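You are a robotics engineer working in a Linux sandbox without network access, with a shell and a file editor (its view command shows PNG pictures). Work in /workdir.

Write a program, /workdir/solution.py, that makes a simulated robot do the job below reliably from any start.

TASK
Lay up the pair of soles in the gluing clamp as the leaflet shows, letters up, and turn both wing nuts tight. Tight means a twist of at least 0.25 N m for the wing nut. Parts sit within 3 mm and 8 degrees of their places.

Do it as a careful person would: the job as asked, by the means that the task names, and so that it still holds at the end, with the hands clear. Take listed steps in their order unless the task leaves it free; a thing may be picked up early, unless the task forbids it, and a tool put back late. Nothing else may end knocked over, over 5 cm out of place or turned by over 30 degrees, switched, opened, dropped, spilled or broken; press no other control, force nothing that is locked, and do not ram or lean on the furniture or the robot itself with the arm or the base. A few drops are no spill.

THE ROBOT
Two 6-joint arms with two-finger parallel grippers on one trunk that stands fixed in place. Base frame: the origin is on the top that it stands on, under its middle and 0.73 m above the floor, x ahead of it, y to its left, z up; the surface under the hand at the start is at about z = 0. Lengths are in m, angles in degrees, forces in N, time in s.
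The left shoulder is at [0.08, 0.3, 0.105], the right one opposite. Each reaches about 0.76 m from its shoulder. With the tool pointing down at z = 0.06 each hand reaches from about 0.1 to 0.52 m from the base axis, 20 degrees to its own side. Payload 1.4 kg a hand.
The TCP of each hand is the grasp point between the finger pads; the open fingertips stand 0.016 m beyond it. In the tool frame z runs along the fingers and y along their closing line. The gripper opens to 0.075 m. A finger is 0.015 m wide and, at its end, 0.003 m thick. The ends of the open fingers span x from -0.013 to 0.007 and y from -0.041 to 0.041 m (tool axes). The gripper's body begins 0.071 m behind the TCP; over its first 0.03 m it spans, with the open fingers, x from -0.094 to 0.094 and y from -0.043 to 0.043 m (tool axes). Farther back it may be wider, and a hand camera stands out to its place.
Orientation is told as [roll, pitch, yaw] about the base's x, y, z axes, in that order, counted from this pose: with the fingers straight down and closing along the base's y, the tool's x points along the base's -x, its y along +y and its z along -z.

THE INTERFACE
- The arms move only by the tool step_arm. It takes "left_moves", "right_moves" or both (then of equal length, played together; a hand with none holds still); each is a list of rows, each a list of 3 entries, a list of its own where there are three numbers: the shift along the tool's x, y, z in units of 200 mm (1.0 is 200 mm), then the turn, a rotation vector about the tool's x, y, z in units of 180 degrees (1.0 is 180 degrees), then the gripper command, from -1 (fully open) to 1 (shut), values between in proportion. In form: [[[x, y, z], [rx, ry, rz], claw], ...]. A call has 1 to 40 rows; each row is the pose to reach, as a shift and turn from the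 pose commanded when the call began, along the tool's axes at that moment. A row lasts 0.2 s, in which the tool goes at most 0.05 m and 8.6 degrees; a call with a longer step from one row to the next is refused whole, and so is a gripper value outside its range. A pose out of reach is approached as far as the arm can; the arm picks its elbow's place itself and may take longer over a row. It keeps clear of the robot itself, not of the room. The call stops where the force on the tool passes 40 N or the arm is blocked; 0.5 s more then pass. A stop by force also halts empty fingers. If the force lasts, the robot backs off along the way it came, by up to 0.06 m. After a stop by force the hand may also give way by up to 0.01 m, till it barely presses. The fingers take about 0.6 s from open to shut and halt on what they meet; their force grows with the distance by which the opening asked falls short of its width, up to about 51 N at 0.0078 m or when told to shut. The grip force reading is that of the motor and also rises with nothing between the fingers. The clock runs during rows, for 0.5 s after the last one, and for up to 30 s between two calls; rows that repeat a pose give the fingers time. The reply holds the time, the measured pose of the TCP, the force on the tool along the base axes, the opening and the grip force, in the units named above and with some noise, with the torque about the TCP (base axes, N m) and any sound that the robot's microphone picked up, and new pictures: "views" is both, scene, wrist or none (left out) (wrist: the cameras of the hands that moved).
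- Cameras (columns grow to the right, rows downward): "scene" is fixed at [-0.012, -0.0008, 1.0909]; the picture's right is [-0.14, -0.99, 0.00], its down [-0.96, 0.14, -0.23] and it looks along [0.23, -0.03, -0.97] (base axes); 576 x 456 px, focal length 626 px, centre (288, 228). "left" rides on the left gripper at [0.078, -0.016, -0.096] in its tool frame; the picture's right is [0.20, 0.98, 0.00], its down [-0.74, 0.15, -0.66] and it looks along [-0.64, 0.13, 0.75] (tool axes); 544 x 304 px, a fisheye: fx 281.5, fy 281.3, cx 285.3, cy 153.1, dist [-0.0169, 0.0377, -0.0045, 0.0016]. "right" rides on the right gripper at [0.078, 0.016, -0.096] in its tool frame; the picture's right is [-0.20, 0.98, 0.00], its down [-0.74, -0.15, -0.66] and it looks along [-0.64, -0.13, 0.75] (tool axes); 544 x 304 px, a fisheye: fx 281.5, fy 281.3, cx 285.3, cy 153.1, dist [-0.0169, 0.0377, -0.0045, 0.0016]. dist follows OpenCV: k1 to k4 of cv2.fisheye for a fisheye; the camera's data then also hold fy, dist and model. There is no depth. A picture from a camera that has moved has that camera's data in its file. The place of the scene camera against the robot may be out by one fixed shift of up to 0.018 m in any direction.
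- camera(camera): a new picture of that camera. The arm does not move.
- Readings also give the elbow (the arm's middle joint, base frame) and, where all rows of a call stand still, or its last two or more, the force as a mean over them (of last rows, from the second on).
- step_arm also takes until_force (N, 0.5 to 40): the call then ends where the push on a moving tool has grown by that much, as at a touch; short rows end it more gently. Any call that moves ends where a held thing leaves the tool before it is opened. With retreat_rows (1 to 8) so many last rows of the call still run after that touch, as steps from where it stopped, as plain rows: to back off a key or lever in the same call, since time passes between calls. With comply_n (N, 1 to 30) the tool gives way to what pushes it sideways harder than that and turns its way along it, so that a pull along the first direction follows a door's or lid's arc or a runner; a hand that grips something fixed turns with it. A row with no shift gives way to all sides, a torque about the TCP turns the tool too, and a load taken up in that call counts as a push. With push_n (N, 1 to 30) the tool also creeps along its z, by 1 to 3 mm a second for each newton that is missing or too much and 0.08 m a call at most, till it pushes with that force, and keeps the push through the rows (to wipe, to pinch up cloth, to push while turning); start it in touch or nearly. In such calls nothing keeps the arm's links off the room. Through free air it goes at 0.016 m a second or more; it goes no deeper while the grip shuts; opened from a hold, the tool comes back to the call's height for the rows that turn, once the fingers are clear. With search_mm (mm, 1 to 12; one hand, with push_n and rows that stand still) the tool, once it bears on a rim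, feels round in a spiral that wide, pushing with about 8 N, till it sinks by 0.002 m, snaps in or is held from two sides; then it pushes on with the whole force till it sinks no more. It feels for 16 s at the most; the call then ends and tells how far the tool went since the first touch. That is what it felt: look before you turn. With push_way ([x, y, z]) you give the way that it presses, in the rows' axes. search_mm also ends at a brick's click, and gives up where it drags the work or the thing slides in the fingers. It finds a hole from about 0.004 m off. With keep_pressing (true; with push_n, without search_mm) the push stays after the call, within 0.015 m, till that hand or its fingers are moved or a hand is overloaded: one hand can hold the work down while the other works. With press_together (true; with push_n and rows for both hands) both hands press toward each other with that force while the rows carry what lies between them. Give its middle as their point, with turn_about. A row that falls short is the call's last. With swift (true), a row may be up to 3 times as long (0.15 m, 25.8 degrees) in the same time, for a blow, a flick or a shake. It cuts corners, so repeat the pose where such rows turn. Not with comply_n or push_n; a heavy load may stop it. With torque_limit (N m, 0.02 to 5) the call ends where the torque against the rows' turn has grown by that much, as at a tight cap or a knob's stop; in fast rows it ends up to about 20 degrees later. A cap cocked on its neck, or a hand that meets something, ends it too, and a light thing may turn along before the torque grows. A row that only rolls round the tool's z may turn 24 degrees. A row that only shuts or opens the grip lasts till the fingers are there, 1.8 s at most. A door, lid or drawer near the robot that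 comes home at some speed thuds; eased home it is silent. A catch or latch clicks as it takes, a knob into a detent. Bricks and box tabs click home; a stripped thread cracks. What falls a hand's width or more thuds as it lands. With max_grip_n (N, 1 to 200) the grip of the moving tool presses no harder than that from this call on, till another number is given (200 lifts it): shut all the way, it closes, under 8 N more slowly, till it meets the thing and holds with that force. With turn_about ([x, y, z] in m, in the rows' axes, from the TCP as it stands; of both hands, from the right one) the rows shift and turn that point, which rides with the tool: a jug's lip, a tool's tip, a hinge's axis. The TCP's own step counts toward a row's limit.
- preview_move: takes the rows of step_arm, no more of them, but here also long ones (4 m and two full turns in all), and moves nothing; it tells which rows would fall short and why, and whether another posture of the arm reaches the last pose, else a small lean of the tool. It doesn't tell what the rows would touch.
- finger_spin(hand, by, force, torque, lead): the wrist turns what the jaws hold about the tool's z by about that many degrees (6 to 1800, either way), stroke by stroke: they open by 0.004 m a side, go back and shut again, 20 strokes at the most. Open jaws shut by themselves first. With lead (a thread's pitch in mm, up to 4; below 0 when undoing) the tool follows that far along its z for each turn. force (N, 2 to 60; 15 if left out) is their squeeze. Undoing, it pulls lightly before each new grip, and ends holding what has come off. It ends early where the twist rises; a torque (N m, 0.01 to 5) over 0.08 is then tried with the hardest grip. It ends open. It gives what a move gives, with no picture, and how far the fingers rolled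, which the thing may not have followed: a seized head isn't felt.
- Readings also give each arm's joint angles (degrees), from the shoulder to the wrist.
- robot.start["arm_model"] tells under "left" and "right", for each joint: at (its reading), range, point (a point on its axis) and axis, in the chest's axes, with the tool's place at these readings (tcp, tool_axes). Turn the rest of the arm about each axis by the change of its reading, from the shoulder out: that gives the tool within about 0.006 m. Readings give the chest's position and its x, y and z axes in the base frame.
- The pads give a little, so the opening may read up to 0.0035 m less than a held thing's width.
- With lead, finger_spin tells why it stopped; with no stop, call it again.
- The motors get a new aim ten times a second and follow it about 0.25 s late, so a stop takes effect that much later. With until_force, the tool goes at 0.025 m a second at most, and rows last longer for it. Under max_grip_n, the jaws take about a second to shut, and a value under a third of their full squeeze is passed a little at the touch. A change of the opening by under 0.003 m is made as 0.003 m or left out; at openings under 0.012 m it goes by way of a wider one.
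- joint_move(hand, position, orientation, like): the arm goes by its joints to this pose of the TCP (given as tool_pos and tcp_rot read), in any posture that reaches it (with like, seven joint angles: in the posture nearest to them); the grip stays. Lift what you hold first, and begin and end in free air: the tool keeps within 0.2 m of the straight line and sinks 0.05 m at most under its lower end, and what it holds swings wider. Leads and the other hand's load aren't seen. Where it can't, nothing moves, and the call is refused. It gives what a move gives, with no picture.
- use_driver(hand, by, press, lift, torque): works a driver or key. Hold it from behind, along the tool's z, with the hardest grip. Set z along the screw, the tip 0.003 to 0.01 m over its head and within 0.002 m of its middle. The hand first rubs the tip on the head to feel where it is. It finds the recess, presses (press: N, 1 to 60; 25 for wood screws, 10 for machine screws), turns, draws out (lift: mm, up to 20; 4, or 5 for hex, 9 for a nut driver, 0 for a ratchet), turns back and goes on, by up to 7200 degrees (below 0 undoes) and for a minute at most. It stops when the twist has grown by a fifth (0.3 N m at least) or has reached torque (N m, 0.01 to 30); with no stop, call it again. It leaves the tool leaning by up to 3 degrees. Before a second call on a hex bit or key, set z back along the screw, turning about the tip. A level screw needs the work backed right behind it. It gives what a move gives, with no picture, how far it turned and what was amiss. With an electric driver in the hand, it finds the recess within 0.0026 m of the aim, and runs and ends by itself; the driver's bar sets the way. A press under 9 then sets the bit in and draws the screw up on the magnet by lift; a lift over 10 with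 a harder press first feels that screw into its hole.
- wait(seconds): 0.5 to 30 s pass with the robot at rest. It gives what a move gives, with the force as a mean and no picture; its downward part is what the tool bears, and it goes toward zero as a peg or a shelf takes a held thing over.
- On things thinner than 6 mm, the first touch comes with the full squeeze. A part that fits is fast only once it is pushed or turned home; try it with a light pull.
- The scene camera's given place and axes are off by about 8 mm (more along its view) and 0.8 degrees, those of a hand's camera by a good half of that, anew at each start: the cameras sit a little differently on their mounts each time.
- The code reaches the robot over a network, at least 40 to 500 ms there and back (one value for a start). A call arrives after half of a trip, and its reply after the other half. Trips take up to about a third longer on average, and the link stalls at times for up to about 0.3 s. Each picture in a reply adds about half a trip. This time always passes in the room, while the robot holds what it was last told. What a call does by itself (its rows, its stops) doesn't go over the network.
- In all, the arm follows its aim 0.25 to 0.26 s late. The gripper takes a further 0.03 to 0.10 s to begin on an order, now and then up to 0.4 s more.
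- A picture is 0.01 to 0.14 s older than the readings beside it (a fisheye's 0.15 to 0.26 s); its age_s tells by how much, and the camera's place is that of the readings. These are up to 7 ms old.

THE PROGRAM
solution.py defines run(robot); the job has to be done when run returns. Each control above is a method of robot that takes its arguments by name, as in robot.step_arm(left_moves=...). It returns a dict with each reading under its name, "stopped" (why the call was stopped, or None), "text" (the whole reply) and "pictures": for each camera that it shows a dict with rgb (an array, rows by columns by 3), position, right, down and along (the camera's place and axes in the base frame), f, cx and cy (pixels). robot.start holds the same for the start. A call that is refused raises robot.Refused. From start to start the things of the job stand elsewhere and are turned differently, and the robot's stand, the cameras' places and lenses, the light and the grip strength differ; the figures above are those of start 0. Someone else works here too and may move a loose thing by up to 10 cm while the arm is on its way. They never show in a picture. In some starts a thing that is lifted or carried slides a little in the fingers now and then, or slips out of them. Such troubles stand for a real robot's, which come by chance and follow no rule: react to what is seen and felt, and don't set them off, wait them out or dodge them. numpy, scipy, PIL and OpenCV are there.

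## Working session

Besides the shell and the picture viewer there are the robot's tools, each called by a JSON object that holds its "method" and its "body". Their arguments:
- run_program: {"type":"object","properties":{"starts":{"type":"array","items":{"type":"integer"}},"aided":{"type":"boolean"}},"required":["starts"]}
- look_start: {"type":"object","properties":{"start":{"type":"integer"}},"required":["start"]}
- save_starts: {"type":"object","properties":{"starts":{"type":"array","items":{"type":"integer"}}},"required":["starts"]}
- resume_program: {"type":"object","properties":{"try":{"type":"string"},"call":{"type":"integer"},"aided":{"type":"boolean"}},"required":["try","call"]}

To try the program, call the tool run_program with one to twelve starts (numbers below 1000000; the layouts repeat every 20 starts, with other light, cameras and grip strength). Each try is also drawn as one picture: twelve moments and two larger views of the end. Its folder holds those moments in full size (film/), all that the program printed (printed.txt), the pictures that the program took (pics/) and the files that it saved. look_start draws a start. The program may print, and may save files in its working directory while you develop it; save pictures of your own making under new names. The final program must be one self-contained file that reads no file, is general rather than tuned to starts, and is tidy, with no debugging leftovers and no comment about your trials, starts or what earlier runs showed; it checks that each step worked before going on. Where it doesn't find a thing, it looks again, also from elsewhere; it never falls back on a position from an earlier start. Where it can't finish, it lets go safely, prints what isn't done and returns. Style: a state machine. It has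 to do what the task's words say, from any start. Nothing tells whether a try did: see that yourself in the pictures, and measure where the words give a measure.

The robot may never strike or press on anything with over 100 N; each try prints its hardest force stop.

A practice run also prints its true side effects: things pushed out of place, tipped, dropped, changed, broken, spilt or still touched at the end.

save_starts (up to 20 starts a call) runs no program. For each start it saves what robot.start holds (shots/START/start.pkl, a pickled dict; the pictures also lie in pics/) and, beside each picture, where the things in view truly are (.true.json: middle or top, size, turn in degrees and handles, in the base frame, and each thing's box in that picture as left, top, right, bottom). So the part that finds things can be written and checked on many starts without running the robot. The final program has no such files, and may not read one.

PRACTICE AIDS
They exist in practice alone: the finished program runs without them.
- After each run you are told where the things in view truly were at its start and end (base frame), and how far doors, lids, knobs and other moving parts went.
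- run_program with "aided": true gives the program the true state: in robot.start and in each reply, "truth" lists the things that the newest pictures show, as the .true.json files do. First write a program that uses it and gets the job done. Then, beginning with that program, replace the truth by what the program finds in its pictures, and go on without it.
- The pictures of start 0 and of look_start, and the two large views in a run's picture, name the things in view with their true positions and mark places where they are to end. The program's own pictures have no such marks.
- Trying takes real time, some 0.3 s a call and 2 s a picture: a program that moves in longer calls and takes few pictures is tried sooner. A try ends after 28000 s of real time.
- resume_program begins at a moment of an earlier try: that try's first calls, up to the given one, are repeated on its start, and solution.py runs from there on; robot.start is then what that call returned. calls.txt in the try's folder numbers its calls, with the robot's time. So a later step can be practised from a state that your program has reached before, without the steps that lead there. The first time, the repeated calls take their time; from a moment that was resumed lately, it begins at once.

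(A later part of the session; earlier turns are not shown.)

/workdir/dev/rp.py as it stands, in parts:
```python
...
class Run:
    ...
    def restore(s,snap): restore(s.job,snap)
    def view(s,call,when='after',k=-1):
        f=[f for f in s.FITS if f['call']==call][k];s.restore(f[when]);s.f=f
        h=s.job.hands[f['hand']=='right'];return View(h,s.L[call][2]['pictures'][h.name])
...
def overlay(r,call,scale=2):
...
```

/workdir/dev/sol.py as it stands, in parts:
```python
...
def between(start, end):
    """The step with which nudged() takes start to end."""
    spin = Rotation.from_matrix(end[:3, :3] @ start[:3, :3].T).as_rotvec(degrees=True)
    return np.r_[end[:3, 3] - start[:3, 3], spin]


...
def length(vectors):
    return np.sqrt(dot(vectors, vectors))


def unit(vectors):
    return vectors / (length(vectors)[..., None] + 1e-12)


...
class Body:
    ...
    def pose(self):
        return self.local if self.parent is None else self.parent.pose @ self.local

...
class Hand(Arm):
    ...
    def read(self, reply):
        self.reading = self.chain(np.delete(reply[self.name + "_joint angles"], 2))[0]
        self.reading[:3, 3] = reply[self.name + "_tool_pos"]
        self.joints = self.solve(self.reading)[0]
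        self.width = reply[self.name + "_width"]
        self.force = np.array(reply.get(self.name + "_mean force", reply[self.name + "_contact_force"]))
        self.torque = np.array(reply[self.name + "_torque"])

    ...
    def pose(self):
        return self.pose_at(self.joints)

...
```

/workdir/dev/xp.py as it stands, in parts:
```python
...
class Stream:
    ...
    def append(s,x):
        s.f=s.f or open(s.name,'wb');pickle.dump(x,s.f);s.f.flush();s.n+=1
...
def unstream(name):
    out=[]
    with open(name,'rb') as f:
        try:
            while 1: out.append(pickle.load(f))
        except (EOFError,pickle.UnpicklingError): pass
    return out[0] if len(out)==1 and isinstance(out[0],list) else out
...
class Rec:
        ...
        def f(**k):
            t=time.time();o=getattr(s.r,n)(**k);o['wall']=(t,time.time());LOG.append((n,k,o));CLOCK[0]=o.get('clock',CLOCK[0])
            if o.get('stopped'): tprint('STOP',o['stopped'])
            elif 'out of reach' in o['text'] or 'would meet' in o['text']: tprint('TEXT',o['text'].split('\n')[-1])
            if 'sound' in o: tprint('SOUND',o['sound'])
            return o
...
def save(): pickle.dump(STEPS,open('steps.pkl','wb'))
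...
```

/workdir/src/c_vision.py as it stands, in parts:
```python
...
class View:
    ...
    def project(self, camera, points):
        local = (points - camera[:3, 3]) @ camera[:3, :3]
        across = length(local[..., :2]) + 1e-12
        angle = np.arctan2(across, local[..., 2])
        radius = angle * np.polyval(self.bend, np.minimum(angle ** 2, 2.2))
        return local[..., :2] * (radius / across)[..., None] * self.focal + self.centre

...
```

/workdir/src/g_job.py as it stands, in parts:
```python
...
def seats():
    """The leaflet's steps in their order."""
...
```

```bash
cd /workdir; cat src/c_vision.py
```

```text
# ---------------------------------------------------------------- pictures

class View:
    """One picture of a hand camera, with the readings that go with it."""

    def __init__(self, hand, picture):
        self.hand, self.joints, self.width = hand, hand.joints, hand.width
        self.focal = np.array([picture["f"], picture["fy"]])
        self.centre = np.array([picture["cx"], picture["cy"]])
        self.bend = np.r_[picture["dist"][::-1], 1]
        self.raw = cv2.GaussianBlur(picture["rgb"].astype(np.float32), (0, 0), 0.6)
        self.size = np.array(self.raw.shape[1::-1])
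        self.anchor = self.local = self.edges = None
        self.shows_clamp = False
        if hand.gain is None:
            self.balance()

    def balance(self):
        """Take the camera's brightness and colour cast from the teal mat."""
        red, green, blue = self.raw.transpose(2, 0, 1)
        teal = (green > 1.4 * red) & (blue > 1.3 * red) & (green > 20)
        if teal.sum() > 10000:
            self.hand.gain = np.float32(np.median(self.raw[teal], axis=0) / COLOURS["mat"][0])

    @property
    def image(self):
        return self.raw if self.hand.gain is None else self.raw / self.hand.gain

    @property
    def camera(self):
        return self.hand.camera_at(self.joints) if self.anchor is None else self.anchor.pose @ self.local

    def motion(self, size):
        return self.hand.camera_motion(size) if self.anchor is None else self.anchor.motion(size)

    def fix(self, anchor):
        """Tie the camera's present pose to a body, for use after the hand has moved on."""
        self.anchor, self.local = anchor, inverse(anchor.pose) @ self.camera

    def project(self, camera, points):
        local = (points - camera[:3, 3]) @ camera[:3, :3]
        across = length(local[..., :2]) + 1e-12
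        angle = np.arctan2(across, local[..., 2])
        radius = angle * np.polyval(self.bend, np.minimum(angle ** 2, 2.2))
        return local[..., :2] * (radius / across)[..., None] * self.focal + self.centre

    def rays(self, camera, pixels):
        plane = (pixels - self.centre) / self.focal
        radius = angle = length(plane) + 1e-12
        for _ in range(5):
            angle = radius / np.polyval(self.bend, angle ** 2)
        return np.c_[plane * (np.sin(angle) / radius)[:, None], np.cos(angle)] @ camera[:3, :3].T

    def fingers(self):
        """The rims of both fingers in the tool frame."""
        return [(FINGER + [0, self.width / 2, 0]) * [1, y, 1] for y in (1, -1)]

    def clear(self, margin=4):
        """A mask of the pixels that the gripper leaves free."""
        camera = nudged(self.hand.mount, self.hand.errors[MOUNT])
        hidden = np.zeros(self.size[::-1], np.uint8)
        for rim in self.fingers():
            for piece in (rim[corners] for corners in FINGER_PIECES):
                chords = np.vstack([np.linspace(a, b, 6) for a, b in itertools.combinations(piece, 2)])
                cv2.fillConvexPoly(hidden, cv2.convexHull(np.int32(np.round(self.project(camera, chords)))), 1)
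        hidden[int(0.85 * self.size[1]):] = 1
        hidden = cv2.dilate(hidden, cv2.getStructuringElement(cv2.MORPH_ELLIPSE, (2 * margin + 1,) * 2))
        return np.pad(1 - hidden[3:-3, 3:-3], 3).astype(np.float32)


def pick_up(image, pixels):
    """The image's values at sub-pixel places; nought outside it."""
    places = np.float32(pixels).reshape(len(pixels), -1, 2)
    values = cv2.remap(image, places, None, cv2.INTER_LINEAR)
    return values.reshape(pixels.shape[:-1] + image.shape[2:])


def misfit(pixels, colour, variation):
    """Squared distance of pixels from a colour that may be lit or shaded."""
    scale = np.maximum(dot(pixels, colour) / dot(colour, colour), 0.02)
    tint = length(pixels - scale[..., None] * colour) / (2.5 + 0.06 * length(pixels))
    light = np.log(scale) / variation
    return tint ** 2 + np.where(light < 0, 0.6 * light, light) ** 2


def cast(solids, eye, rays):
    """For each ray: the first solid that it meets (-1 for the table), whether on a wall, and the range."""
    ranges = np.where(rays[:, 2] < -0.05, (TABLE_Z - eye[2]) / np.minimum(rays[:, 2], -0.05), 9.0)
    found, walls = np.full(len(rays), -1), np.zeros(len(rays), bool)
    for index, (prism, pose) in enumerate(solids):
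        near, reach, wall = prism.hit(carry(inverse(pose), eye), rays @ pose[:3, :3])
        first = reach < ranges[near]
        near = near[first]
        ranges[near], found[near], walls[near] = reach[first], index, wall[first]
    return found, walls, ranges


def face_colours(solids):
    """Colour and variation of the faces (even rows) and walls (odd rows); the table comes last."""
    looks = []
    for prism, pose in solids:
        if prism.colour == "zinc":
            looks += [COLOURS["zinc"], COLOURS["mirror"]][::1 if abs(pose[2, 2]) > 0.7 else -1]
        else:
            colour, variation = COLOURS[prism.colour]
            looks += [(colour, variation), (np.multiply(colour, 0.6), variation + 0.15)]
    colours, variation = zip(*looks, COLOURS["table"], COLOURS["table"])
    return np.array(colours, float), np.array(variation)


class Edges:
    """Model edges that show in a view, and how well the picture fits across each of them."""

    STEP = 0.5

    def __init__(self, view, camera, points, ways):
        self.view, self.camera, self.points = view, camera, points
        self.pixels = view.project(camera, points)
        self.along = unit(view.project(camera, points + 1e-4 * ways) - self.pixels)
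        self.across = self.along[:, ::-1] * [1, -1]
        self.owner = np.zeros(len(points), int)
        self.line = np.zeros(len(points), bool)

    def keep(self, mask):
        for name, value in vars(self).items():
            if name not in ("view", "camera"):
                setattr(self, name, value[mask])

    def gradient(self):
        """Pixels that each edge moves across itself for a world twist of its point."""
        slope = np.stack([((self.view.project(self.camera, self.points + 1e-5 * axis) - self.pixels)
                           * self.across).sum(1) for axis in np.eye(3)], axis=1) / 1e-5
        return np.c_[slope, np.cross(self.points, slope)]

    def profiles(self, reach):
        offsets = np.arange(-reach - 2.5, reach + 2.6, self.STEP)
        middle = self.pixels[:, None] + offsets[:, None] * self.across[:, None]
        image = self.view.image
        return sum(pick_up(image, middle + k * self.along[:, None]) for k in (-1.5, 0, 1.5)) / 3

    def match(self, reach):
        """Score each offset within reach (pixels) and mark the peaks."""
        def at(pixels):
            first = int(round((pixels + 2.5) / self.STEP))
            return profile[:, first:first + count]

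        profile, count = self.profiles(reach), int(round(2 * reach / self.STEP)) + 1
        self.offsets = np.linspace(-reach, reach, count)
        strength = ((at(1) + at(1.5) - at(-1) - at(-1.5)) * self.contrast[:, None]).sum(2) / 2
        for side, colour, variation in zip((-2.5, 2.5), self.colours.transpose(1, 0, 2), self.variation.T):
            fit = np.exp(-misfit(at(side), colour[:, None], variation[:, None]) / 12)
            likeness = fit if side < 0 else (0.35 + 0.65 * likeness) * (0.35 + 0.65 * fit)
        before, middle, after = (at(k)[self.line].mean(2) for k in (-2.5, 0, 2.5))
        strength[self.line] = (middle - (before + after) / 2) / 22
        likeness[self.line] *= np.abs(before - after) < 22 * strength[self.line]
        curve = np.pad(strength, ((0, 0), (1, 1)), constant_values=9)
        left, right = curve[:, :-2] - strength, curve[:, 2:] - strength
        self.score = np.clip(strength / 0.6, 0, 1) * likeness
        self.score *= (left < 0) & (right <= 0) & (self.score > 0.22)
        self.peaks = self.offsets + self.STEP * np.clip((left - right) / (2 * (left + right) - 1e-9), -1, 1)

    def nearest(self, guess, sigma):
        """The likeliest peak near each guessed offset, and its weight."""
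        weights = self.score / (1 + ((self.peaks - guess[:, None]) / sigma) ** 2) ** 2
        rows, best = np.arange(len(guess)), weights.argmax(1)
        return self.peaks[rows, best], weights[rows, best]


def body_edges(view, bodies, others):
    """The clean edges of the bodies: unhidden, and between two faces that look different."""
    camera = view.camera
    eye = camera[:3, 3]
    solids, parts = [], []
    for owner, body in enumerate(bodies):
        first = len(solids)
        for prism, pose in body.solids():
            points, ways = prism.edges(carry(inverse(pose), eye))
            parts.append((carry(pose, points), ways @ pose[:3, :3].T, [(owner, len(solids), 0)] * len(points)))
            solids.append((prism, pose))
        for side in (1, -1) if body.kind == "bed" else ():
            points, ways = spread(sole_outline(side) + [0, side * SOLE_Y], 5 * MM)
            pose = solids[first][1]
            parts.append((carry(pose, np.c_[points, np.full(len(points), PLATE)]), ways @ pose[:3, :2].T,
                          [(owner, first, 1)] * len(points)))
    solids += others
    edges = Edges(view, camera, np.vstack([p[0] for p in parts]), np.vstack([p[1] for p in parts]))
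    edges.owner, edges.solid, line = np.array([tag for p in parts for tag in p[2]]).T
    edges.line = line > 0
    edges.keep((pick_up(view.clear(), edges.pixels) > 0.99) & (length(edges.points - eye) < 0.45))

    probes = edges.pixels[:, None] + np.array([-2.4, -0.7, 0.7, 2.4])[:, None] * edges.across[:, None]
    found, walls, ranges = (a.reshape(-1, 4) for a in cast(solids, eye, view.rays(camera, probes.reshape(-1, 2))))
    faces = 2 * found + walls
    colours, variation = face_colours(solids)
    edges.colours, edges.variation = colours[faces[:, 1:3]], variation[faces[:, 1:3]]
    own = (found[:, 1:3] == edges.solid[:, None]) & (ranges[:, 1:3] > length(edges.points - eye)[:, None] - 8 * MM)
    clean = (faces[:, 0] == faces[:, 1]) & (faces[:, 2] == faces[:, 3]) & own.any(1)

    shades = edges.colours * edges.variation[..., None]
    noise = 2.5 + 0.03 * length(edges.colours).sum(1)
    scatter = np.einsum("nsi,nsj->nij", shades, shades) + noise[:, None, None] ** 2 * np.eye(3)
    step = edges.colours[:, 1] - edges.colours[:, 0]
    way = np.linalg.solve(scatter, step[..., None])[..., 0]
    distinct = (way * step).sum(1)
    edges.contrast = way / (distinct[:, None] + 1e-9)
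    edges.keep(clean & np.where(edges.line, own.all(1), distinct > 1.2))
    return edges


def finger_edges(view):
    """The outlines of the open fingers, dark against whatever lies behind them."""
    pose, points, ways = view.hand.pose, [], []
    for rim, sense in zip(view.fingers(), (1, -1)):
        for corner, count in ((0, 14), (1, 3), (2, 1), (3, 7), (4, 12)):
            points.append(np.linspace(rim[corner], rim[corner + 1], count + 2)[1:-1])
            ways.append(np.tile(sense * unit(rim[corner + 1] - rim[corner]), (count, 1)))
    edges = Edges(view, view.camera, carry(pose, np.vstack(points)), np.vstack(ways) @ pose[:3, :3].T)
    count = len(edges.points)
    edges.colours = np.tile(np.array([COLOURS["black"][0], COLOURS["steel"][0]], float), (count, 1, 1))
    edges.variation = np.tile([0.5, 2.0], (count, 1))
    edges.contrast = np.full((count, 3), 1 / 90)
    return edges


# ---------------------------------------------------------------- the filter

def doubt(across, up, lean, yaw):
    """Standard deviations of a pose, from millimetres and degrees."""
    return np.array([across * MM, across * MM, up * MM, lean, lean, yaw])


class Filter:
    """Errors of both hands and poses of all bodies, with their joint covariance."""

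    def __init__(self, hands, bodies):
        self.hands, self.bodies, self.size = hands, bodies, 0
        for member, size in [(hand, len(HAND_SIGMA)) for hand in hands] + [(body, 6) for body in bodies]:
            member.slot = slice(self.size, self.size + size)
            self.size += size
        self.covariance = np.zeros((self.size, self.size))
        self.random = np.random.default_rng(0)
        self.furniture = []
        for hand in hands:
            self.forget(hand, HAND_SIGMA)

    def forget(self, member, sigmas):
        self.covariance[member.slot] = self.covariance[:, member.slot] = 0
        self.loosen(member, sigmas)

    def loosen(self, member, sigmas):
        self.covariance[member.slot, member.slot] += np.diag(np.square(sigmas))

    def put(self, body, parent, pose, sigmas):
        """Believe that a body has this world pose and rides with the parent."""
        body.parent = parent
        body.local = pose if parent is None else inverse(parent.pose) @ pose
        self.forget(body, sigmas)

    def travelled(self, hand, degrees):
        """What is known of a joint's play fades as the joint moves."""
        play = np.arange(self.size)[hand.slot][PLAY]
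        kept = 0.9 * np.exp(-np.abs(degrees) / 15)
        hand.errors[PLAY] *= kept
        self.covariance[play] *= kept[:, None]
        self.covariance[:, play] *= kept
        self.covariance[play, play] += (1 - kept ** 2) * PLAY_SIGMA ** 2

    def state(self):
        return ([hand.errors.copy() for hand in self.hands], [body.local for body in self.bodies],
                self.covariance.copy())

    def restore(self, state, change=None):
        change = np.zeros(self.size) if change is None else change
        for hand, errors in zip(self.hands, state[0]):
            hand.errors = errors + change[hand.slot]
        for body, local in zip(self.bodies, state[1]):
            body.local = None if local is None else nudged(local, change[body.slot])
        self.covariance = state[2].copy()

    def solids(self, without=()):
        return self.furniture + [solid for body in self.bodies if body.known and body not in without
                                 for solid in body.solids()]

    def suggest(self, view, body, pose, noise):
        """Take in that a view shows the body at this pose."""
        rows = np.linalg.solve(twists(np.eye(3), pose[:3, 3]), body.motion(self.size) - view.motion(self.size))
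        gain = np.linalg.solve(rows @ self.covariance @ rows.T + noise, rows @ self.covariance).T
        self.restore(self.state(), gain @ between(body.pose, pose))
        self.covariance -= gain @ rows @ self.covariance

    def observe(self, view, bodies, needed=0.5):
        """Fit the bodies to the newest view; the first of them leads the wide search.

        Returns the share of the edges that fit. Below `needed` nothing is changed.
        """
        return self.fit(view, bodies, lambda: body_edges(view, bodies, self.solids(bodies)), needed)

    def observe_fingers(self, view):
        return self.fit(view, [view.hand], lambda: finger_edges(view), 0.5)

    def fit(self, view, members, find_edges, needed):
        start, change, spreads = self.state(), np.zeros(self.size), self.covariance
        for stage in range(3):
            edges = find_edges()
            if len(edges.points) < 10:
                self.restore(start)
                return 0.0
            slope = edges.gradient()
            motions = np.array([m.motion(self.size) for m in members]) - view.motion(self.size)
            rows = np.einsum("ni,nij->nj", slope, motions[edges.owner])
            origin, reach = change, 3
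            if stage == 0:
                reach = int(np.clip(3 * np.percentile(((rows @ spreads) * rows).sum(1), 80) ** 0.5 + 2, 4, 22))
            edges.match(reach if stage != 1 else 4)
            if reach > 4:
                lead = motions[0] @ spreads @ motions[0].T + 1e-14 * np.eye(6)
                change = spreads @ motions[0].T @ np.linalg.solve(lead, self.search(edges, slope, lead))
            counts = np.bincount(edges.owner)[edges.owner]
            for sigma in (3, 2, 1.5, 1) if stage == 0 else (1.5, 1, 1):
                offsets, weights = edges.nearest(rows @ (change - origin), sigma)
                weighted = rows.T * weights / (0.4 ** 2 * (1 + counts / 30))
                gain = np.linalg.solve(np.eye(self.size) + spreads @ weighted @ rows, spreads)
                change = gain @ weighted @ (offsets + rows @ origin)
            self.restore(start, change)
        guess = rows @ (change - origin)
        offsets, weights = edges.nearest(guess, 1)
        edges.fits = (weights > 0) & (np.abs(offsets - guess) < 1)
        view.edges = edges
        if edges.fits.mean() < needed:
            self.restore(start)
        else:
            self.covariance = (gain + gain.T) / 2
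        return edges.fits.mean()

    def search(self, edges, slope, covariance):
        """The likely twist that lays most edges on peaks, by shrinking random draws."""
        best, root, rows = np.zeros(6), np.linalg.cholesky(covariance), np.arange(len(slope))[:, None]
        scale = 1.0
        for blur in (2.5, 2.0, 1.5, 1.0, 1.0):
            smooth = gaussian_filter1d(edges.score, blur / edges.STEP, axis=1, mode="constant") * blur
            smooth = np.pad(np.minimum(smooth, 0.25), ((0, 0), (1, 1)))
            draws = best[:, None] + scale * self.random.standard_normal((6, 2500 if scale == 1 else 700))
            draws[:, 0] = best
            cells = np.round((slope @ root @ draws - edges.offsets[0]) / edges.STEP).astype(int) + 1
            scores = smooth[rows, np.clip(cells, 0, smooth.shape[1] - 1)].mean(0) - 0.001 * (draws ** 2).sum(0)
            best, scale = draws[:, scores.argmax()], scale * 0.55
        return root @ best
```

```bash
cd /workdir; show(){ awk -F'[][]' -v a=$2 -v b=$3 '$2>=a && $2<=b' runs/$1/trace.txt | grep -v "fit bed" | cut -c1-170; echo; }; show 028_start101 395 460; show 028_start111 545 605; show 028_start113 440 495;  show 028_start118 385 440 | head -20
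```

```text
[395]  fit nut q0.69 n49 d0.6mm 0.2deg (441.6 -172.4 26.8 | yaw 173.4 tilt 0.5)
[395]  fit nut q0.71 n48 d1.2mm 0.4deg (441.1 -172.3 27.3 | yaw 173.3 tilt 0.1)
[395] grip width 15.7 inhand (-1.0 -0.1 18.0 | yaw -179.9 tilt 0.5)
[397]  fit nut q0.30 n54 d0.0mm 0.0deg seat(0.8 -0.3 16.4 | yaw -170.3 tilt 0.0)
[397]  fit nut q0.29 n51 d0.0mm 0.0deg seat(0.8 -0.3 16.4 | yaw -170.3 tilt 0.0)
[399]  fit nut q0.31 n54 d0.0mm 0.0deg seat(0.3 0.3 12.5 | yaw -170.3 tilt 0.2)
[399]  fit nut q0.25 n59 d0.0mm 0.0deg seat(0.3 0.3 12.5 | yaw -170.3 tilt 0.2)
[443]  fit nut q0.24 n58 d0.0mm 0.0deg seat(3.4 -1.1 5.9 | yaw -169.9 tilt 0.4)
[443]  fit nut q0.29 n48 d0.0mm 0.0deg seat(3.4 -1.1 5.9 | yaw -169.9 tilt 0.4)
[443] ## The nut did not go down into its place
[444] insert -> plan
[444] leg right final grasp (-1.0 -0.1 18.0 | yaw -179.9 tilt 0.5) to (340.8 -121.1 83.0 | yaw -80.8 tilt 0.2)
[446]  fit nut q0.26 n53 d0.0mm 0.0deg seat(0.5 -1.3 14.9 | yaw -169.9 tilt 0.3)
[446]  fit nut q0.25 n57 d0.0mm 0.0deg seat(0.5 -1.3 14.9 | yaw -169.9 tilt 0.3)
[448]  fit nut q0.27 n55 d0.0mm 0.0deg seat(-1.4 1.0 12.4 | yaw -169.9 tilt 0.5)
[448]  fit nut q0.29 n49 d0.0mm 0.0deg seat(-1.4 1.0 12.4 | yaw -169.9 tilt 0.5)
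[456]  fit nut q0.27 n48 d0.0mm 0.0deg seat(-0.0 -0.5 0.9 | yaw -170.0 tilt 0.3)
[456]  fit nut q0.22 n50 d0.0mm 0.0deg seat(-0.0 -0.5 0.9 | yaw -170.0 tilt 0.3)
[456] insert -> start_thread
[456] start_thread -> run_down
[457] run_down -> regrip
[457] ## stroke 0 180.01 z -0.24 [-0.05  0.04  0.08] [3.  0.4 5. ]

[589]  fit nut q0.28 n60 d0.0mm 0.0deg seat(3.0 0.5 7.7 | yaw 30.1 tilt 0.0)
[589]  fit nut q0.33 n42 d0.0mm 0.0deg seat(3.0 0.5 7.7 | yaw 30.1 tilt 0.0)
[589] ## The nut did not go down into its place
[590] insert -> plan
[590] leg right final grasp (1.4 -0.2 18.3 | yaw -0.5 tilt 1.1) to (246.9 -117.0 83.4 | yaw 109.2 tilt 0.3)
[592]  fit nut q0.21 n61 d0.0mm 0.0deg seat(1.5 0.4 14.9 | yaw 20.5 tilt 0.5)
[592]  fit nut q0.31 n61 d0.0mm 0.0deg seat(1.5 0.4 14.9 | yaw 20.5 tilt 0.5)
[594]  fit nut q0.23 n60 d0.0mm 0.0deg seat(0.6 -0.3 12.5 | yaw 20.1 tilt 0.6)
[594]  fit nut q0.21 n48 d0.0mm 0.0deg seat(0.6 -0.3 12.5 | yaw 20.1 tilt 0.6)

[479]  fit nut q0.16 n67 d0.0mm 0.0deg seat(2.5 -0.7 6.3 | yaw -160.0 tilt 0.1)
[479]  fit nut q0.26 n68 d0.0mm 0.0deg seat(2.5 -0.7 6.3 | yaw -160.0 tilt 0.1)
[479] ## The nut did not go down into its place
[480] insert -> plan
[480] leg right final grasp (-0.1 0.0 19.4 | yaw 179.8 tilt 0.2) to (335.4 -68.1 83.0 | yaw -70.3 tilt 0.1)
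[482]  fit nut q0.13 n60 d0.0mm 0.0deg seat(0.7 -0.5 13.6 | yaw -159.8 tilt 0.2)
[482]  fit nut q0.33 n61 d0.0mm 0.0deg seat(0.7 -0.5 13.6 | yaw -159.8 tilt 0.2)
[484]  fit nut q0.25 n73 d0.0mm 0.0deg seat(-0.7 0.7 12.1 | yaw -159.7 tilt 0.4)
[484]  fit nut q0.33 n69 d0.0mm 0.0deg seat(-0.7 0.7 12.1 | yaw -159.7 tilt 0.4)
[495]  fit nut q0.16 n61 d0.0mm 0.0deg seat(0.7 0.1 0.7 | yaw -159.9 tilt 0.3)
[495]  fit nut q0.25 n64 d0.0mm 0.0deg seat(0.7 0.1 0.7 | yaw -159.9 tilt 0.3)
[495] insert -> start_thread
[495] start_thread -> run_down

[387]  fit washer q0.27 n26 d0.0mm 0.0deg seat(0.4 -0.8 1.0 | yaw -0.1 tilt 0.5)
[387]  fit washer q0.46 n24 d0.7mm 5.0deg seat(-0.2 -1.0 0.8 | yaw -0.2 tilt 4.7)
[390]  fit washer q0.93 n40 d1.5mm 0.1deg seat(-0.7 -1.3 0.1 | yaw -0.2 tilt 0.1)
[390] t=647 wall 1208
[390] ## Step: toe nut
[390] leg right relay grasp (5.1 16.7 5.5 | yaw 165.0 tilt 90.0) to (436.3 -159.2 18.6 | yaw 178.8 tilt 30.1)
[392]  fit nut q0.77 n60 d9.5mm 1.9deg (398.0 -60.9 16.8 | yaw 162.2 tilt 86.9)
[392] approach -> plan
[392] ## No way found to carry the nut
[392] plan -> survey
[426] survey: bed (289.0 -111.1 10.3 | yaw 0.8 tilt 0.3) board (338.4 -110.0 -0.5 | yaw 0.7 tilt 0.3) 
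[426] survey -> plan
[426] leg right relay grasp (5.1 16.7 5.5 | yaw 165.0 tilt 90.0) to (436.2 -159.3 18.4 | yaw 178.8 tilt 30.1)
[428]  fit nut q0.83 n64 d0.6mm 6.6deg (398.6 -61.5 16.5 | yaw 163.2 tilt 89.2)
[430]  fit nut q0.59 n59 d0.6mm 1.1deg (398.9 -61.0 16.7 | yaw 163.3 tilt 88.1)
[430]  fit nut q0.59 n59 d0.6mm 1.1deg (398.9 -61.0 16.7 | yaw 163.4 tilt 88.0)
[434] grip width 10.2 inhand (4.9 16.7 5.5 | yaw 165.1 tilt 90.0)
[436] carry -> stand_up
```

```bash
cd /workdir/dev; export OMP_NUM_THREADS=1 OPENBLAS_NUM_THREADS=1; python3 -c "
from rp import *
from PIL import Image
rows=[]
for name,cs in (('028_start101',(395,399,443,456)),('028_start111',None),('028_start113',None)):
    r=Run(name)
    if cs is None:
        nut=[f['call'] for f in r.FITS if r.job.filter.bodies[f['bodies'][0]].kind=='nut' and f['after']['bodies'][f['bodies'][0]][0] in('left','right')]
        nut=sorted(set(nut));k=nut.index(589 if '111' in name else 479);cs=(nut[k-3],nut[k-1],nut[k],nut[k+3]);print(cs)
    row=[]
    for c in cs:
        im=overlay(r,c,3);v=r.view(c);p=v.project(v.camera,v.hand.pose[:3,3][None])[0]*3
        x,y=int(p[0]),int(p[1]);row.append(im[y-200:y+200,x-200:x+200])
    rows.append(np.hstack(row));del r
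Image.fromarray(np.vstack(rows)).save('/workdir/tmp/a.png')
"; python3 ins.py nut 028_start101 028_start111 028_start113 | cut -c1-900
```

```text
(539, 543, 589, 634)
(428, 432, 479, 495)
101 toe nut 400 top 5 10:0 9:1 8:1 6:2 5:10 6:-0 6:2 5:4 5:8 6:0 6:0 6:6 6:1 6:3 5:5 5:10 7:-1 6:3 5:8 7:-1 6:2 6:6 5:10 6:2 6:5 6:8 7:1 6:3 6:6 5:11 6:-1 6:4 5:8 7:0 6:5 5:8 8:1 6:3 6:6 7:0 6:0 6:5 5:8
101 toe nut 449 top 5 10:1 8:1 6:0 5:2 2:1 1:3 0:9
101 toe nut 457 top 5 -0:5 -1:-0 -3:5 -2:0 -3:0
101 heel nut 551 top 5 11:1 8:0 6:0 4:1 3:1 1:3 0:10
101 heel nut 559 top 5 -0:4 -2:0 -4:4 -2:1 -3:2
111 toe nut 422 top 5 10:1 8:0 7:5 7:8 9:0 8:1 6:0 4:0 3:2 2:4
111 toe nut 433 top 5 -0:5 -2:-0 -4:5 -2:0 -3:1
111 heel nut 544 top 5 12:0 8:1 7:4 5:2 3:2 2:8 7:0 5:-0 4:-1 3:5 3:7 7:1 6:1 4:0 3:5 2:10 8:5 8:8 8:0 8:3 8:9 10:0 8:1 8:8 9:1 8:3 8:4 7:13 8:2 8:2 8:5 7:9 8:-0 8:3 8:7 10:1 8:0 8:8 10:0 9:1 8:4 7:10 10:0 8:1 8:7
111 heel nut 595 top 5 10:1 8:1 6:0 4:0 3:4 2:7 7:-2 5:-0 4:1 3:4 3:11 8:1 7:9 8:1 8:2 8:6 7:11 8:3 8:6 7:9 8:1 8:1 8:7 9:1 8:2 8:7 10:-1 8:-2 8:7 9:-1 8:2 8:5 8:8 10:0 7:2 6:1 4:-0 3:3 3:9
111 heel nut 635 top 5 -1:6 -2:-0 -3:7 -2:-0 -3:2
113 toe nut 433 top 5 10:-0 8:1 6:4 6:6 9:-1 8:1 6:5 6:9 7:1 6:2 6:6 5:11 7:0 6:4 6:9 7:1 6:3 6:6 6:9 7:0 6:5 6:4 5:8 6:-2 6:3 6:3 5:10 7:-0 6:1 6:5 6:9 6:3 6:4 6:6 5:11 6:-0 6:4 6:6 5:10 7:-0 6:5 6:9 8:1 6:2 6:6 5:10
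113 toe nut 485 top 5 9:2 8:1 7:-0 6:7 8:-2 6:0 4:0 3:0 1:2 1:2
113 toe nut 496 top 5 -1:6 -1:2 -3:1 -2:0 -2:2
113 heel nut 590 top 5 10:1 8:-2 7:7 9:-1 8:1 6:-0 4:0 2:5 2:10
113 heel nut 600 top 5 0:6 -1:1 -2:8 -2:0 -2:4
```

View /workdir/tmp/a.png

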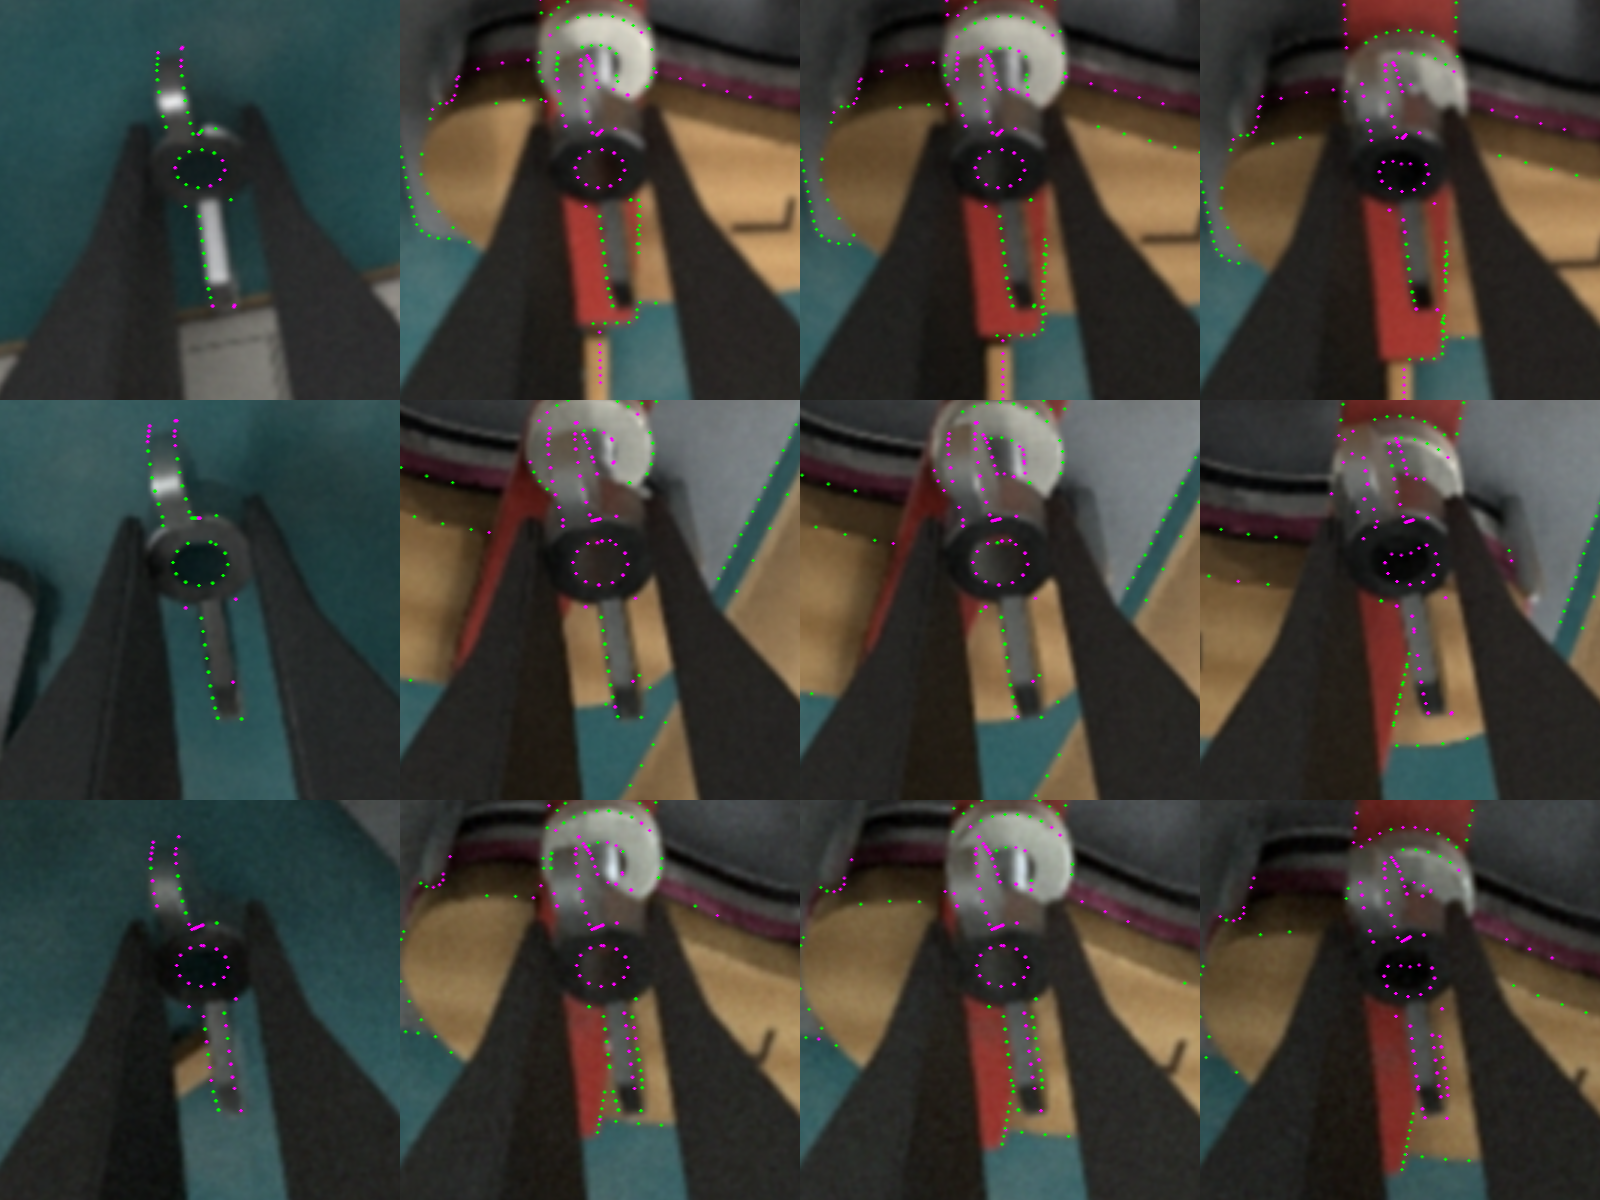

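```bash
cd /workdir/dev; export OMP_NUM_THREADS=1 OPENBLAS_NUM_THREADS=1; cat ins.py; cat > peck.py <<'E'
from rp import *
import sys
def track(name,a,b):
    r=Run(name);j=r.job;out=[]
    f0=[f for f in r.FITS if f['call']<=a][-1];r.restore(f0['after'])
    h=[h for h in j.hands if h.held is not None][0];part=h.held;seat=[s for s in j.seats if s.part is None][0];S=j.bed.pose@seat.pose
    for i in range(a,b+1):
        n,k,o=r.L[i]
        if n!='step_arm': out.append('\n  CAM');continue
        h.read(o);P=part.pose;d=(P-S)[:3,3];ax=unit(h.pose[:2,:2].T)
        m=k[h.name+'_moves']
        out.append(('\n  ' if len(m)>3 else ' ')+'(%.1f %.1f z%.1f F%.0f)'%(*(ax@d[:2]*1e3),d[2]*1e3,h.force[2]))
    print(name,''.join(out))
track(sys.argv[1],int(sys.argv[2]),int(sys.argv[3]))
E
python3 peck.py 028_start101 400 462;python3 peck.py 028_start111 544 640; python3 peck.py 028_start113 433 500
```

```text
import sys; sys.path.insert(0,'/workdir/dev')
from rp import *
import re
def inserts(name,kinds=('bar','washer','nut')):
    r=Run(name);j=r.job;T=open(r.dir+'/trace.txt').read().split('\n');steps=[(int(l[1:l.index(']')]),l.split('Step: ')[1]) for l in T if 'Step:' in l]
    calls_=r.calls()
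    for c0,c1 in zip(calls_,calls_[1:]):
        f=[f for f in r.FITS if f['call']==c0][-1];r.restore(f['after']);h=j.hands[f['hand']=='right']
        if h.held is None or h.held.kind not in kinds: continue
        st=[s for c,s in steps if c<=c0][-1];seat=[s for s in j.seats if s.name==st][0];S=j.bed.pose@seat.pose;out=[];part=h.held
        for i in range(c0+1,c1):
            n,k,o=r.L[i]
            if n!='step_arm' or h.name+'_moves' not in k: continue
            b=h.joints;h.read(o);j.filter.travelled(h,h.joints-b);e=inverse(S)@part.pose
            if length(e[:2,3])<.03 and e[2,3]<seat.rise+.004 and h.width<.024: out.append((i,*(e[:3,3]*1e3),h.force[2],(seat.rise-.004)*1e3,h.force))
        if len(out)>2: yield st,out
if __name__=='__main__':
  for name in sys.argv[2:]:
    for st,out in inserts(name,sys.argv[1].split(',')):
        print(name[-3:],st,out[0][0],'top %.0f'%out[0][5],' '.join('%.0f:%.0f'%(o[3],o[4]) for o in out))
028_start101  (0.3 0.6 z10.3 F0)
  (-0.4 0.3 z9.2 F1) (-0.6 0.1 z7.6 F1) (0.1 0.0 z5.6 F2) (0.9 -0.2 z5.1 F10)
  (3.8 0.1 z6.3 F-0) (2.8 -0.3 z5.6 F2) (3.1 -0.4 z5.2 F4) (3.0 -0.4 z5.3 F8)
  (-3.8 -2.3 z6.3 F0) (-3.2 -1.4 z5.5 F0) (-3.0 -1.6 z5.4 F6)
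  (-0.0 1.3 z6.3 F1) (-0.0 1.3 z5.5 F3) (0.2 1.1 z5.2 F5) (0.4 1.0 z5.1 F10)
  (0.0 -0.2 z6.9 F-1) (-0.7 0.9 z5.4 F3) (-0.2 0.9 z5.1 F8)
  (-0.2 -2.4 z7.3 F-1) (-0.3 -2.2 z5.9 F2) (0.2 -2.5 z5.7 F6) (0.7 -2.6 z5.1 F10)
  (3.6 -0.6 z5.9 F2) (3.8 -0.7 z5.8 F5) (4.2 -0.7 z5.3 F8)
  (-4.7 -0.4 z7.0 F1) (-4.2 -0.3 z6.0 F3) (-4.2 -0.3 z5.7 F6) (-3.3 -0.3 z5.0 F11)
  (1.3 2.2 z5.9 F-1) (1.3 2.1 z5.7 F4) (1.6 2.1 z5.3 F8)
  (1.5 -2.8 z7.2 F0) (1.4 -2.5 z5.6 F5) (1.5 -2.5 z5.2 F8)
  (-1.3 1.0 z7.3 F1) (-1.9 0.6 z5.8 F3) (-1.6 0.6 z5.4 F6)
  (-1.9 -1.9 z7.3 F0) (-2.5 -1.8 z5.7 F0) (-2.1 -2.0 z5.4 F5) (-1.9 -2.1 z5.0 F8)
  CAM (-2.4 -2.2 z9.8 F-2)
  (1.3 -1.6 z15.0 F-1)
  CAM (2.2 0.9 z12.3 F1)
  CAM (1.5 0.6 z9.9 F1)
  (0.6 -0.5 z7.9 F1) (1.1 -0.1 z6.2 F0) (1.5 -0.7 z4.9 F2) (1.8 -1.2 z2.2 F1) (1.7 -1.0 z0.8 F3) (1.6 -0.9 z0.3 F9)
  CAM
  (2.1 1.4 z-0.5 F5) (1.2 -0.4 z-3.0 F1)
  (2.1 0.3 z-3.1 F1) (1.2 -0.2 z-2.6 F-0) (0.8 -0.8 z-1.5 F-1) (0.9 -0.9 z-1.1 F-0)
028_start111  (-0.3 -0.0 z11.9 F0)
  (0.1 0.2 z7.8 F1) (-0.3 0.5 z7.2 F4) (0.8 0.8 z5.0 F2) (1.2 0.5 z2.4 F2) (0.9 0.6 z2.1 F8)
  (0.9 -0.2 z6.9 F0) (1.2 0.6 z4.6 F-0) (1.0 0.6 z3.7 F-1) (0.9 0.8 z2.8 F5) (0.7 0.9 z2.2 F7)
  (-1.4 0.6 z6.7 F1) (-1.1 0.9 z5.3 F1) (-1.3 0.9 z3.9 F0) (-1.1 1.1 z2.6 F5) (-0.8 1.2 z2.0 F10)
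  (-1.9 0.8 z7.5 F5) (-1.8 0.8 z7.3 F8)
  (-2.9 2.6 z8.2 F0) (-3.0 3.0 z7.9 F3) (-2.3 2.8 z7.3 F9)
  (-2.1 -0.2 z9.7 F0) (-2.1 0.1 z8.1 F1) (-2.0 0.1 z7.5 F8)
  (2.0 1.8 z8.4 F1) (2.1 1.5 z7.8 F3) (2.3 1.4 z7.4 F4) (2.5 1.5 z6.9 F13)
  (-4.7 0.7 z8.0 F2) (-5.2 1.0 z7.7 F2) (-5.2 1.0 z7.4 F5) (-4.2 1.1 z7.0 F9)
  (0.5 3.2 z7.9 F-0) (0.5 3.1 z7.7 F3) (0.2 3.3 z7.4 F7)
  (0.6 -0.4 z9.4 F1) (0.1 -1.1 z7.8 F0) (0.1 -1.1 z7.3 F8)
  (-2.6 4.2 z9.9 F0) (-3.6 3.8 z8.3 F1) (-3.3 3.8 z7.4 F4) (-2.6 3.8 z7.0 F10)
  (-4.0 -0.6 z9.2 F0) (-3.1 -0.6 z8.1 F1) (-3.3 -0.6 z7.2 F7)
  CAM (-4.1 -1.6 z10.8 F-2)
  (-1.5 0.3 z14.6 F-2)
  CAM (-0.4 0.2 z12.3 F-2)
  CAM (-0.0 1.0 z9.6 F1)
  (-0.2 1.0 z7.9 F1) (-0.6 0.9 z5.4 F0) (-0.0 0.9 z3.8 F0) (-0.5 1.4 z2.8 F4) (0.4 1.3 z2.2 F7)
  (0.4 0.5 z6.3 F-2) (1.6 1.4 z5.2 F-0) (1.1 1.5 z4.2 F1) (1.4 1.0 z2.6 F4) (1.4 0.9 z2.3 F11)
  (-1.9 1.0 z7.2 F1) (-2.2 0.9 z6.9 F9)
  (-0.4 1.9 z8.0 F1) (-0.6 1.6 z7.7 F2) (-0.7 1.6 z7.5 F6) (-0.8 1.8 z7.0 F11)
  (-0.8 3.0 z7.6 F3) (-0.5 3.0 z7.3 F6) (-0.5 2.9 z7.1 F9)
  (-0.9 0.1 z8.1 F1) (-1.6 0.1 z7.5 F1) (-1.4 0.0 z7.3 F7)
  (2.6 3.2 z8.9 F1) (3.0 2.2 z7.7 F2) (3.1 2.2 z7.5 F7)
  (-4.6 1.2 z9.9 F-1) (-5.5 1.9 z8.0 F-2) (-4.8 1.6 z7.4 F7)
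  (0.9 3.7 z9.0 F-1) (0.0 4.2 z8.0 F2) (0.9 3.5 z7.4 F5) (0.8 3.8 z7.3 F8)
  (0.8 -0.1 z9.2 F0) (0.4 -0.1 z7.1 F2) (0.8 -0.1 z5.8 F1) (0.6 0.1 z4.0 F-0) (1.0 0.4 z2.8 F3) (1.1 0.4 z2.3 F9)
  CAM
  (2.6 -0.0 z1.5 F6) (1.5 0.3 z-0.4 F1)
  (2.3 0.6 z-0.2 F0) (2.6 -0.0 z0.5 F-2) (1.9 1.1 z0.4 F-0)
  (3.8 -0.1 z-1.2 F7)
028_start113  (-0.2 0.3 z9.8 F-0)
  (0.2 -0.2 z7.7 F1) (-0.3 0.4 z6.1 F4) (-0.2 0.4 z5.7 F6)
  (1.0 -0.1 z8.5 F-1) (1.4 0.2 z7.5 F1) (1.3 -0.4 z5.9 F5) (1.4 -0.5 z5.5 F9)
  (-2.3 0.4 z6.4 F1) (-1.8 0.3 z5.9 F2) (-1.6 0.4 z5.5 F6) (-1.4 0.4 z5.1 F11)
  (-1.2 -0.9 z7.0 F0) (-0.8 -0.7 z6.0 F4) (-0.8 -0.6 z5.6 F9)
  (-0.1 2.4 z6.4 F1) (-0.3 2.0 z5.9 F3) (-0.2 2.1 z5.6 F6) (0.6 1.9 z5.3 F9)
  (-0.1 -2.7 z6.5 F0) (-0.1 -2.0 z5.7 F5) (0.1 -2.0 z5.2 F4) (0.2 -2.1 z4.9 F8)
  (4.3 0.1 z5.9 F-2) (4.4 -0.0 z5.8 F3) (4.4 -0.1 z5.5 F3) (4.3 0.0 z5.1 F10)
  (-5.5 -1.1 z6.5 F-0) (-5.4 -0.5 z5.9 F1) (-5.1 -0.3 z5.7 F5) (-4.1 -0.7 z5.2 F9)
  (-0.1 3.2 z6.1 F3) (0.3 2.9 z5.9 F4) (0.7 3.1 z5.6 F6) (0.7 3.0 z5.1 F11)
  (1.7 -2.4 z5.9 F-0) (1.4 -2.2 z5.8 F4) (1.7 -2.3 z5.5 F6) (2.0 -2.4 z5.1 F10)
  (-1.7 1.4 z6.7 F-0) (-1.8 1.7 z5.8 F5) (-1.3 1.6 z5.4 F9)
  (-1.3 -1.9 z7.2 F1) (-1.6 -1.6 z5.6 F2) (-1.7 -1.7 z5.3 F6) (-1.8 -1.7 z4.9 F10)
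  CAM (-2.1 -2.1 z9.8 F-1)
  (0.1 -0.9 z13.2 F1)
  CAM (1.1 0.7 z11.7 F1)
  CAM (-0.1 -0.2 z9.2 F2)
  (-0.0 0.3 z7.4 F1) (-0.2 -0.3 z6.7 F-0) (0.6 -0.1 z5.7 F7)
  (1.4 -0.1 z7.6 F-2) (1.7 0.1 z6.2 F0) (2.7 -0.7 z3.9 F0) (2.1 -0.5 z2.5 F0) (1.8 -0.5 z1.1 F2) (2.9 -0.6 z0.7 F2)
  CAM
  (3.3 0.8 z-0.1 F6) (1.8 -1.5 z-3.2 F1)
  (3.2 -0.2 z-0.7 F1) (3.3 -0.0 z-0.7 F-0) (3.4 -0.2 z-0.9 F2)
```

```bash
cd /workdir/dev; export OMP_NUM_THREADS=1 OPENBLAS_NUM_THREADS=1; grep -l search_mm ../bak/*/g_job.py | tail -3; cat > held.py <<'E'
from xp import *
import sys,collections
names=[s.name for s in seats()];kinds=['bed','board']+[s.kind for s in seats()]
for d in sorted(glob.glob('/workdir/runs/02[178]*'))+sys.argv[1:]:
    F=unstream(d+'/fits.pkl');by=collections.OrderedDict()
    for f in F:
        i=f['bodies'][0]
        if f['before']['bodies'][i][0] in('left','right'): by.setdefault((f['call'],i),[]).append(f)
    out=[]
    for (c,i),fs in by.items():
        q=max(f['q'] for f in fs);f=max(fs,key=lambda f:f['q']);dd=between(f['before']['bodies'][i][1],f['after']['bodies'][i][1])
        if (q<.55 and kinds[i] not in('nut','washer')) or length(dd[:3])>.004 or length(dd[3:])>6: out.append('%d %s q%.2f d(%.0f %.0f %.0f|%.0f %.0f %.0f)'%(c,kinds[i],q,*dd[:3]*1e3,*dd[3:]))
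    print(d[-12:],len(by),'; '.join(out[:9]))
E
python3 held.py
```

```text
../bak/src_1229_2250/g_job.py
../bak/src_1230_0010/g_job.py
../bak/src_1230_0210/g_job.py
/021_start20 0 
/021_start21 0 
/021_start29 0 
/021_start35 0 
/021_start38 0 
/021_start39 0 
027_start100 62 97 midsole q0.88 d(-1 0 5|-0 -4 1); 173 footbed q0.87 d(-1 -1 4|-0 -3 -2); 246 bar q0.49 d(-0 -0 0|-0 -0 -0); 274 bar q0.50 d(-0 0 0|0 0 -0); 291 bar q0.14 d(0 0 0|0 0 0); 294 bar q0.20 d(0 0 0|0 0 0); 296 bar q0.16 d(0 0 0|0 0 0); 304 bar q0.17 d(0 0 0|0 0 0); 307 bar q0.17 d(0 0 0|0 0 0)
027_start102 65 283 bar q0.35 d(0 0 0|0 0 0); 335 bar q0.07 d(0 0 0|0 0 0); 338 bar q0.08 d(0 0 0|0 0 0); 340 bar q0.08 d(0 0 0|0 0 0); 361 bar q0.80 d(-6 -1 -1|-0 -1 -0)
027_start103 59 311 bar q0.42 d(0 0 0|0 0 0)
027_start105 71 307 bar q0.23 d(0 0 0|0 0 0); 310 bar q0.23 d(0 0 0|0 0 0); 312 bar q0.17 d(0 0 0|0 0 0); 334 bar q0.33 d(0 0 0|0 0 0); 350 bar q0.37 d(0 0 0|0 0 0); 353 bar q0.39 d(0 0 0|0 0 0); 355 bar q0.44 d(0 0 0|0 0 0); 365 bar q0.42 d(0 0 0|0 0 0); 391 washer q0.68 d(-1 0 1|0 -7 -0)
027_start107 65 285 bar q0.29 d(0 0 0|0 0 0)
027_start108 65 355 washer q0.90 d(-2 -0 -1|-0 -10 -0); 358 washer q0.50 d(-1 -0 -1|1 -15 1)
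027_start109 68 141 midsole q0.95 d(-3 2 3|2 -2 -1); 167 footbed q0.78 d(-4 -0 -3|-0 1 -0); 301 bar q0.07 d(0 0 0|0 0 0); 304 bar q0.09 d(0 0 0|0 0 0); 306 bar q0.07 d(0 0 0|0 0 0); 332 bar q0.39 d(0 0 0|0 0 0)
027_start115 72 73 outsole q0.89 d(-5 -1 4|-1 -1 1); 211 footbed q0.96 d(-2 1 3|-0 -2 0)
028_start101 59 251 bar q0.24 d(0 0 0|0 0 0); 285 bar q0.55 d(1 1 0|0 0 -0)
028_start104 1 
028_start106 62 126 midsole q0.96 d(-0 -0 4|1 -5 -1); 273 bar q0.33 d(0 0 0|0 0 0)
028_start110 56 253 bar q0.36 d(0 0 0|0 0 0)
028_start111 65 157 midsole q0.50 d(0 0 -0|-0 0 0)
028_start112 59 185 footbed q0.92 d(-1 -0 4|-0 -2 1); 286 bar q0.35 d(0 0 0|0 0 0); 319 bar q0.51 d(-0 0 1|2 0 -0)
028_start113 68 324 bar q0.39 d(0 0 0|0 0 0)
028_start114 60 97 outsole q0.85 d(1 -0 4|2 6 0); 303 bar q0.53 d(0 0 0|-0 -0 0)
028_start116 96 271 bar q0.45 d(0 0 0|0 -0 0); 274 bar q0.44 d(0 0 0|0 0 0); 276 bar q0.44 d(0 0 0|0 0 0); 326 bar q0.44 d(0 0 0|0 0 0); 329 bar q0.44 d(0 0 0|0 0 0); 331 bar q0.45 d(0 0 0|0 0 -0); 379 bar q0.45 d(0 -0 -0|-0 -0 0); 382 bar q0.42 d(0 0 0|0 0 0); 384 bar q0.45 d(-0 0 0|0 -0 0)
028_start117 69 148 midsole q0.93 d(-0 -0 6|1 -5 -0); 394 bar q0.37 d(0 0 0|0 0 0)
028_start118 59 
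028_start119 56 304 bar q0.36 d(0 0 0|0 0 0)
```

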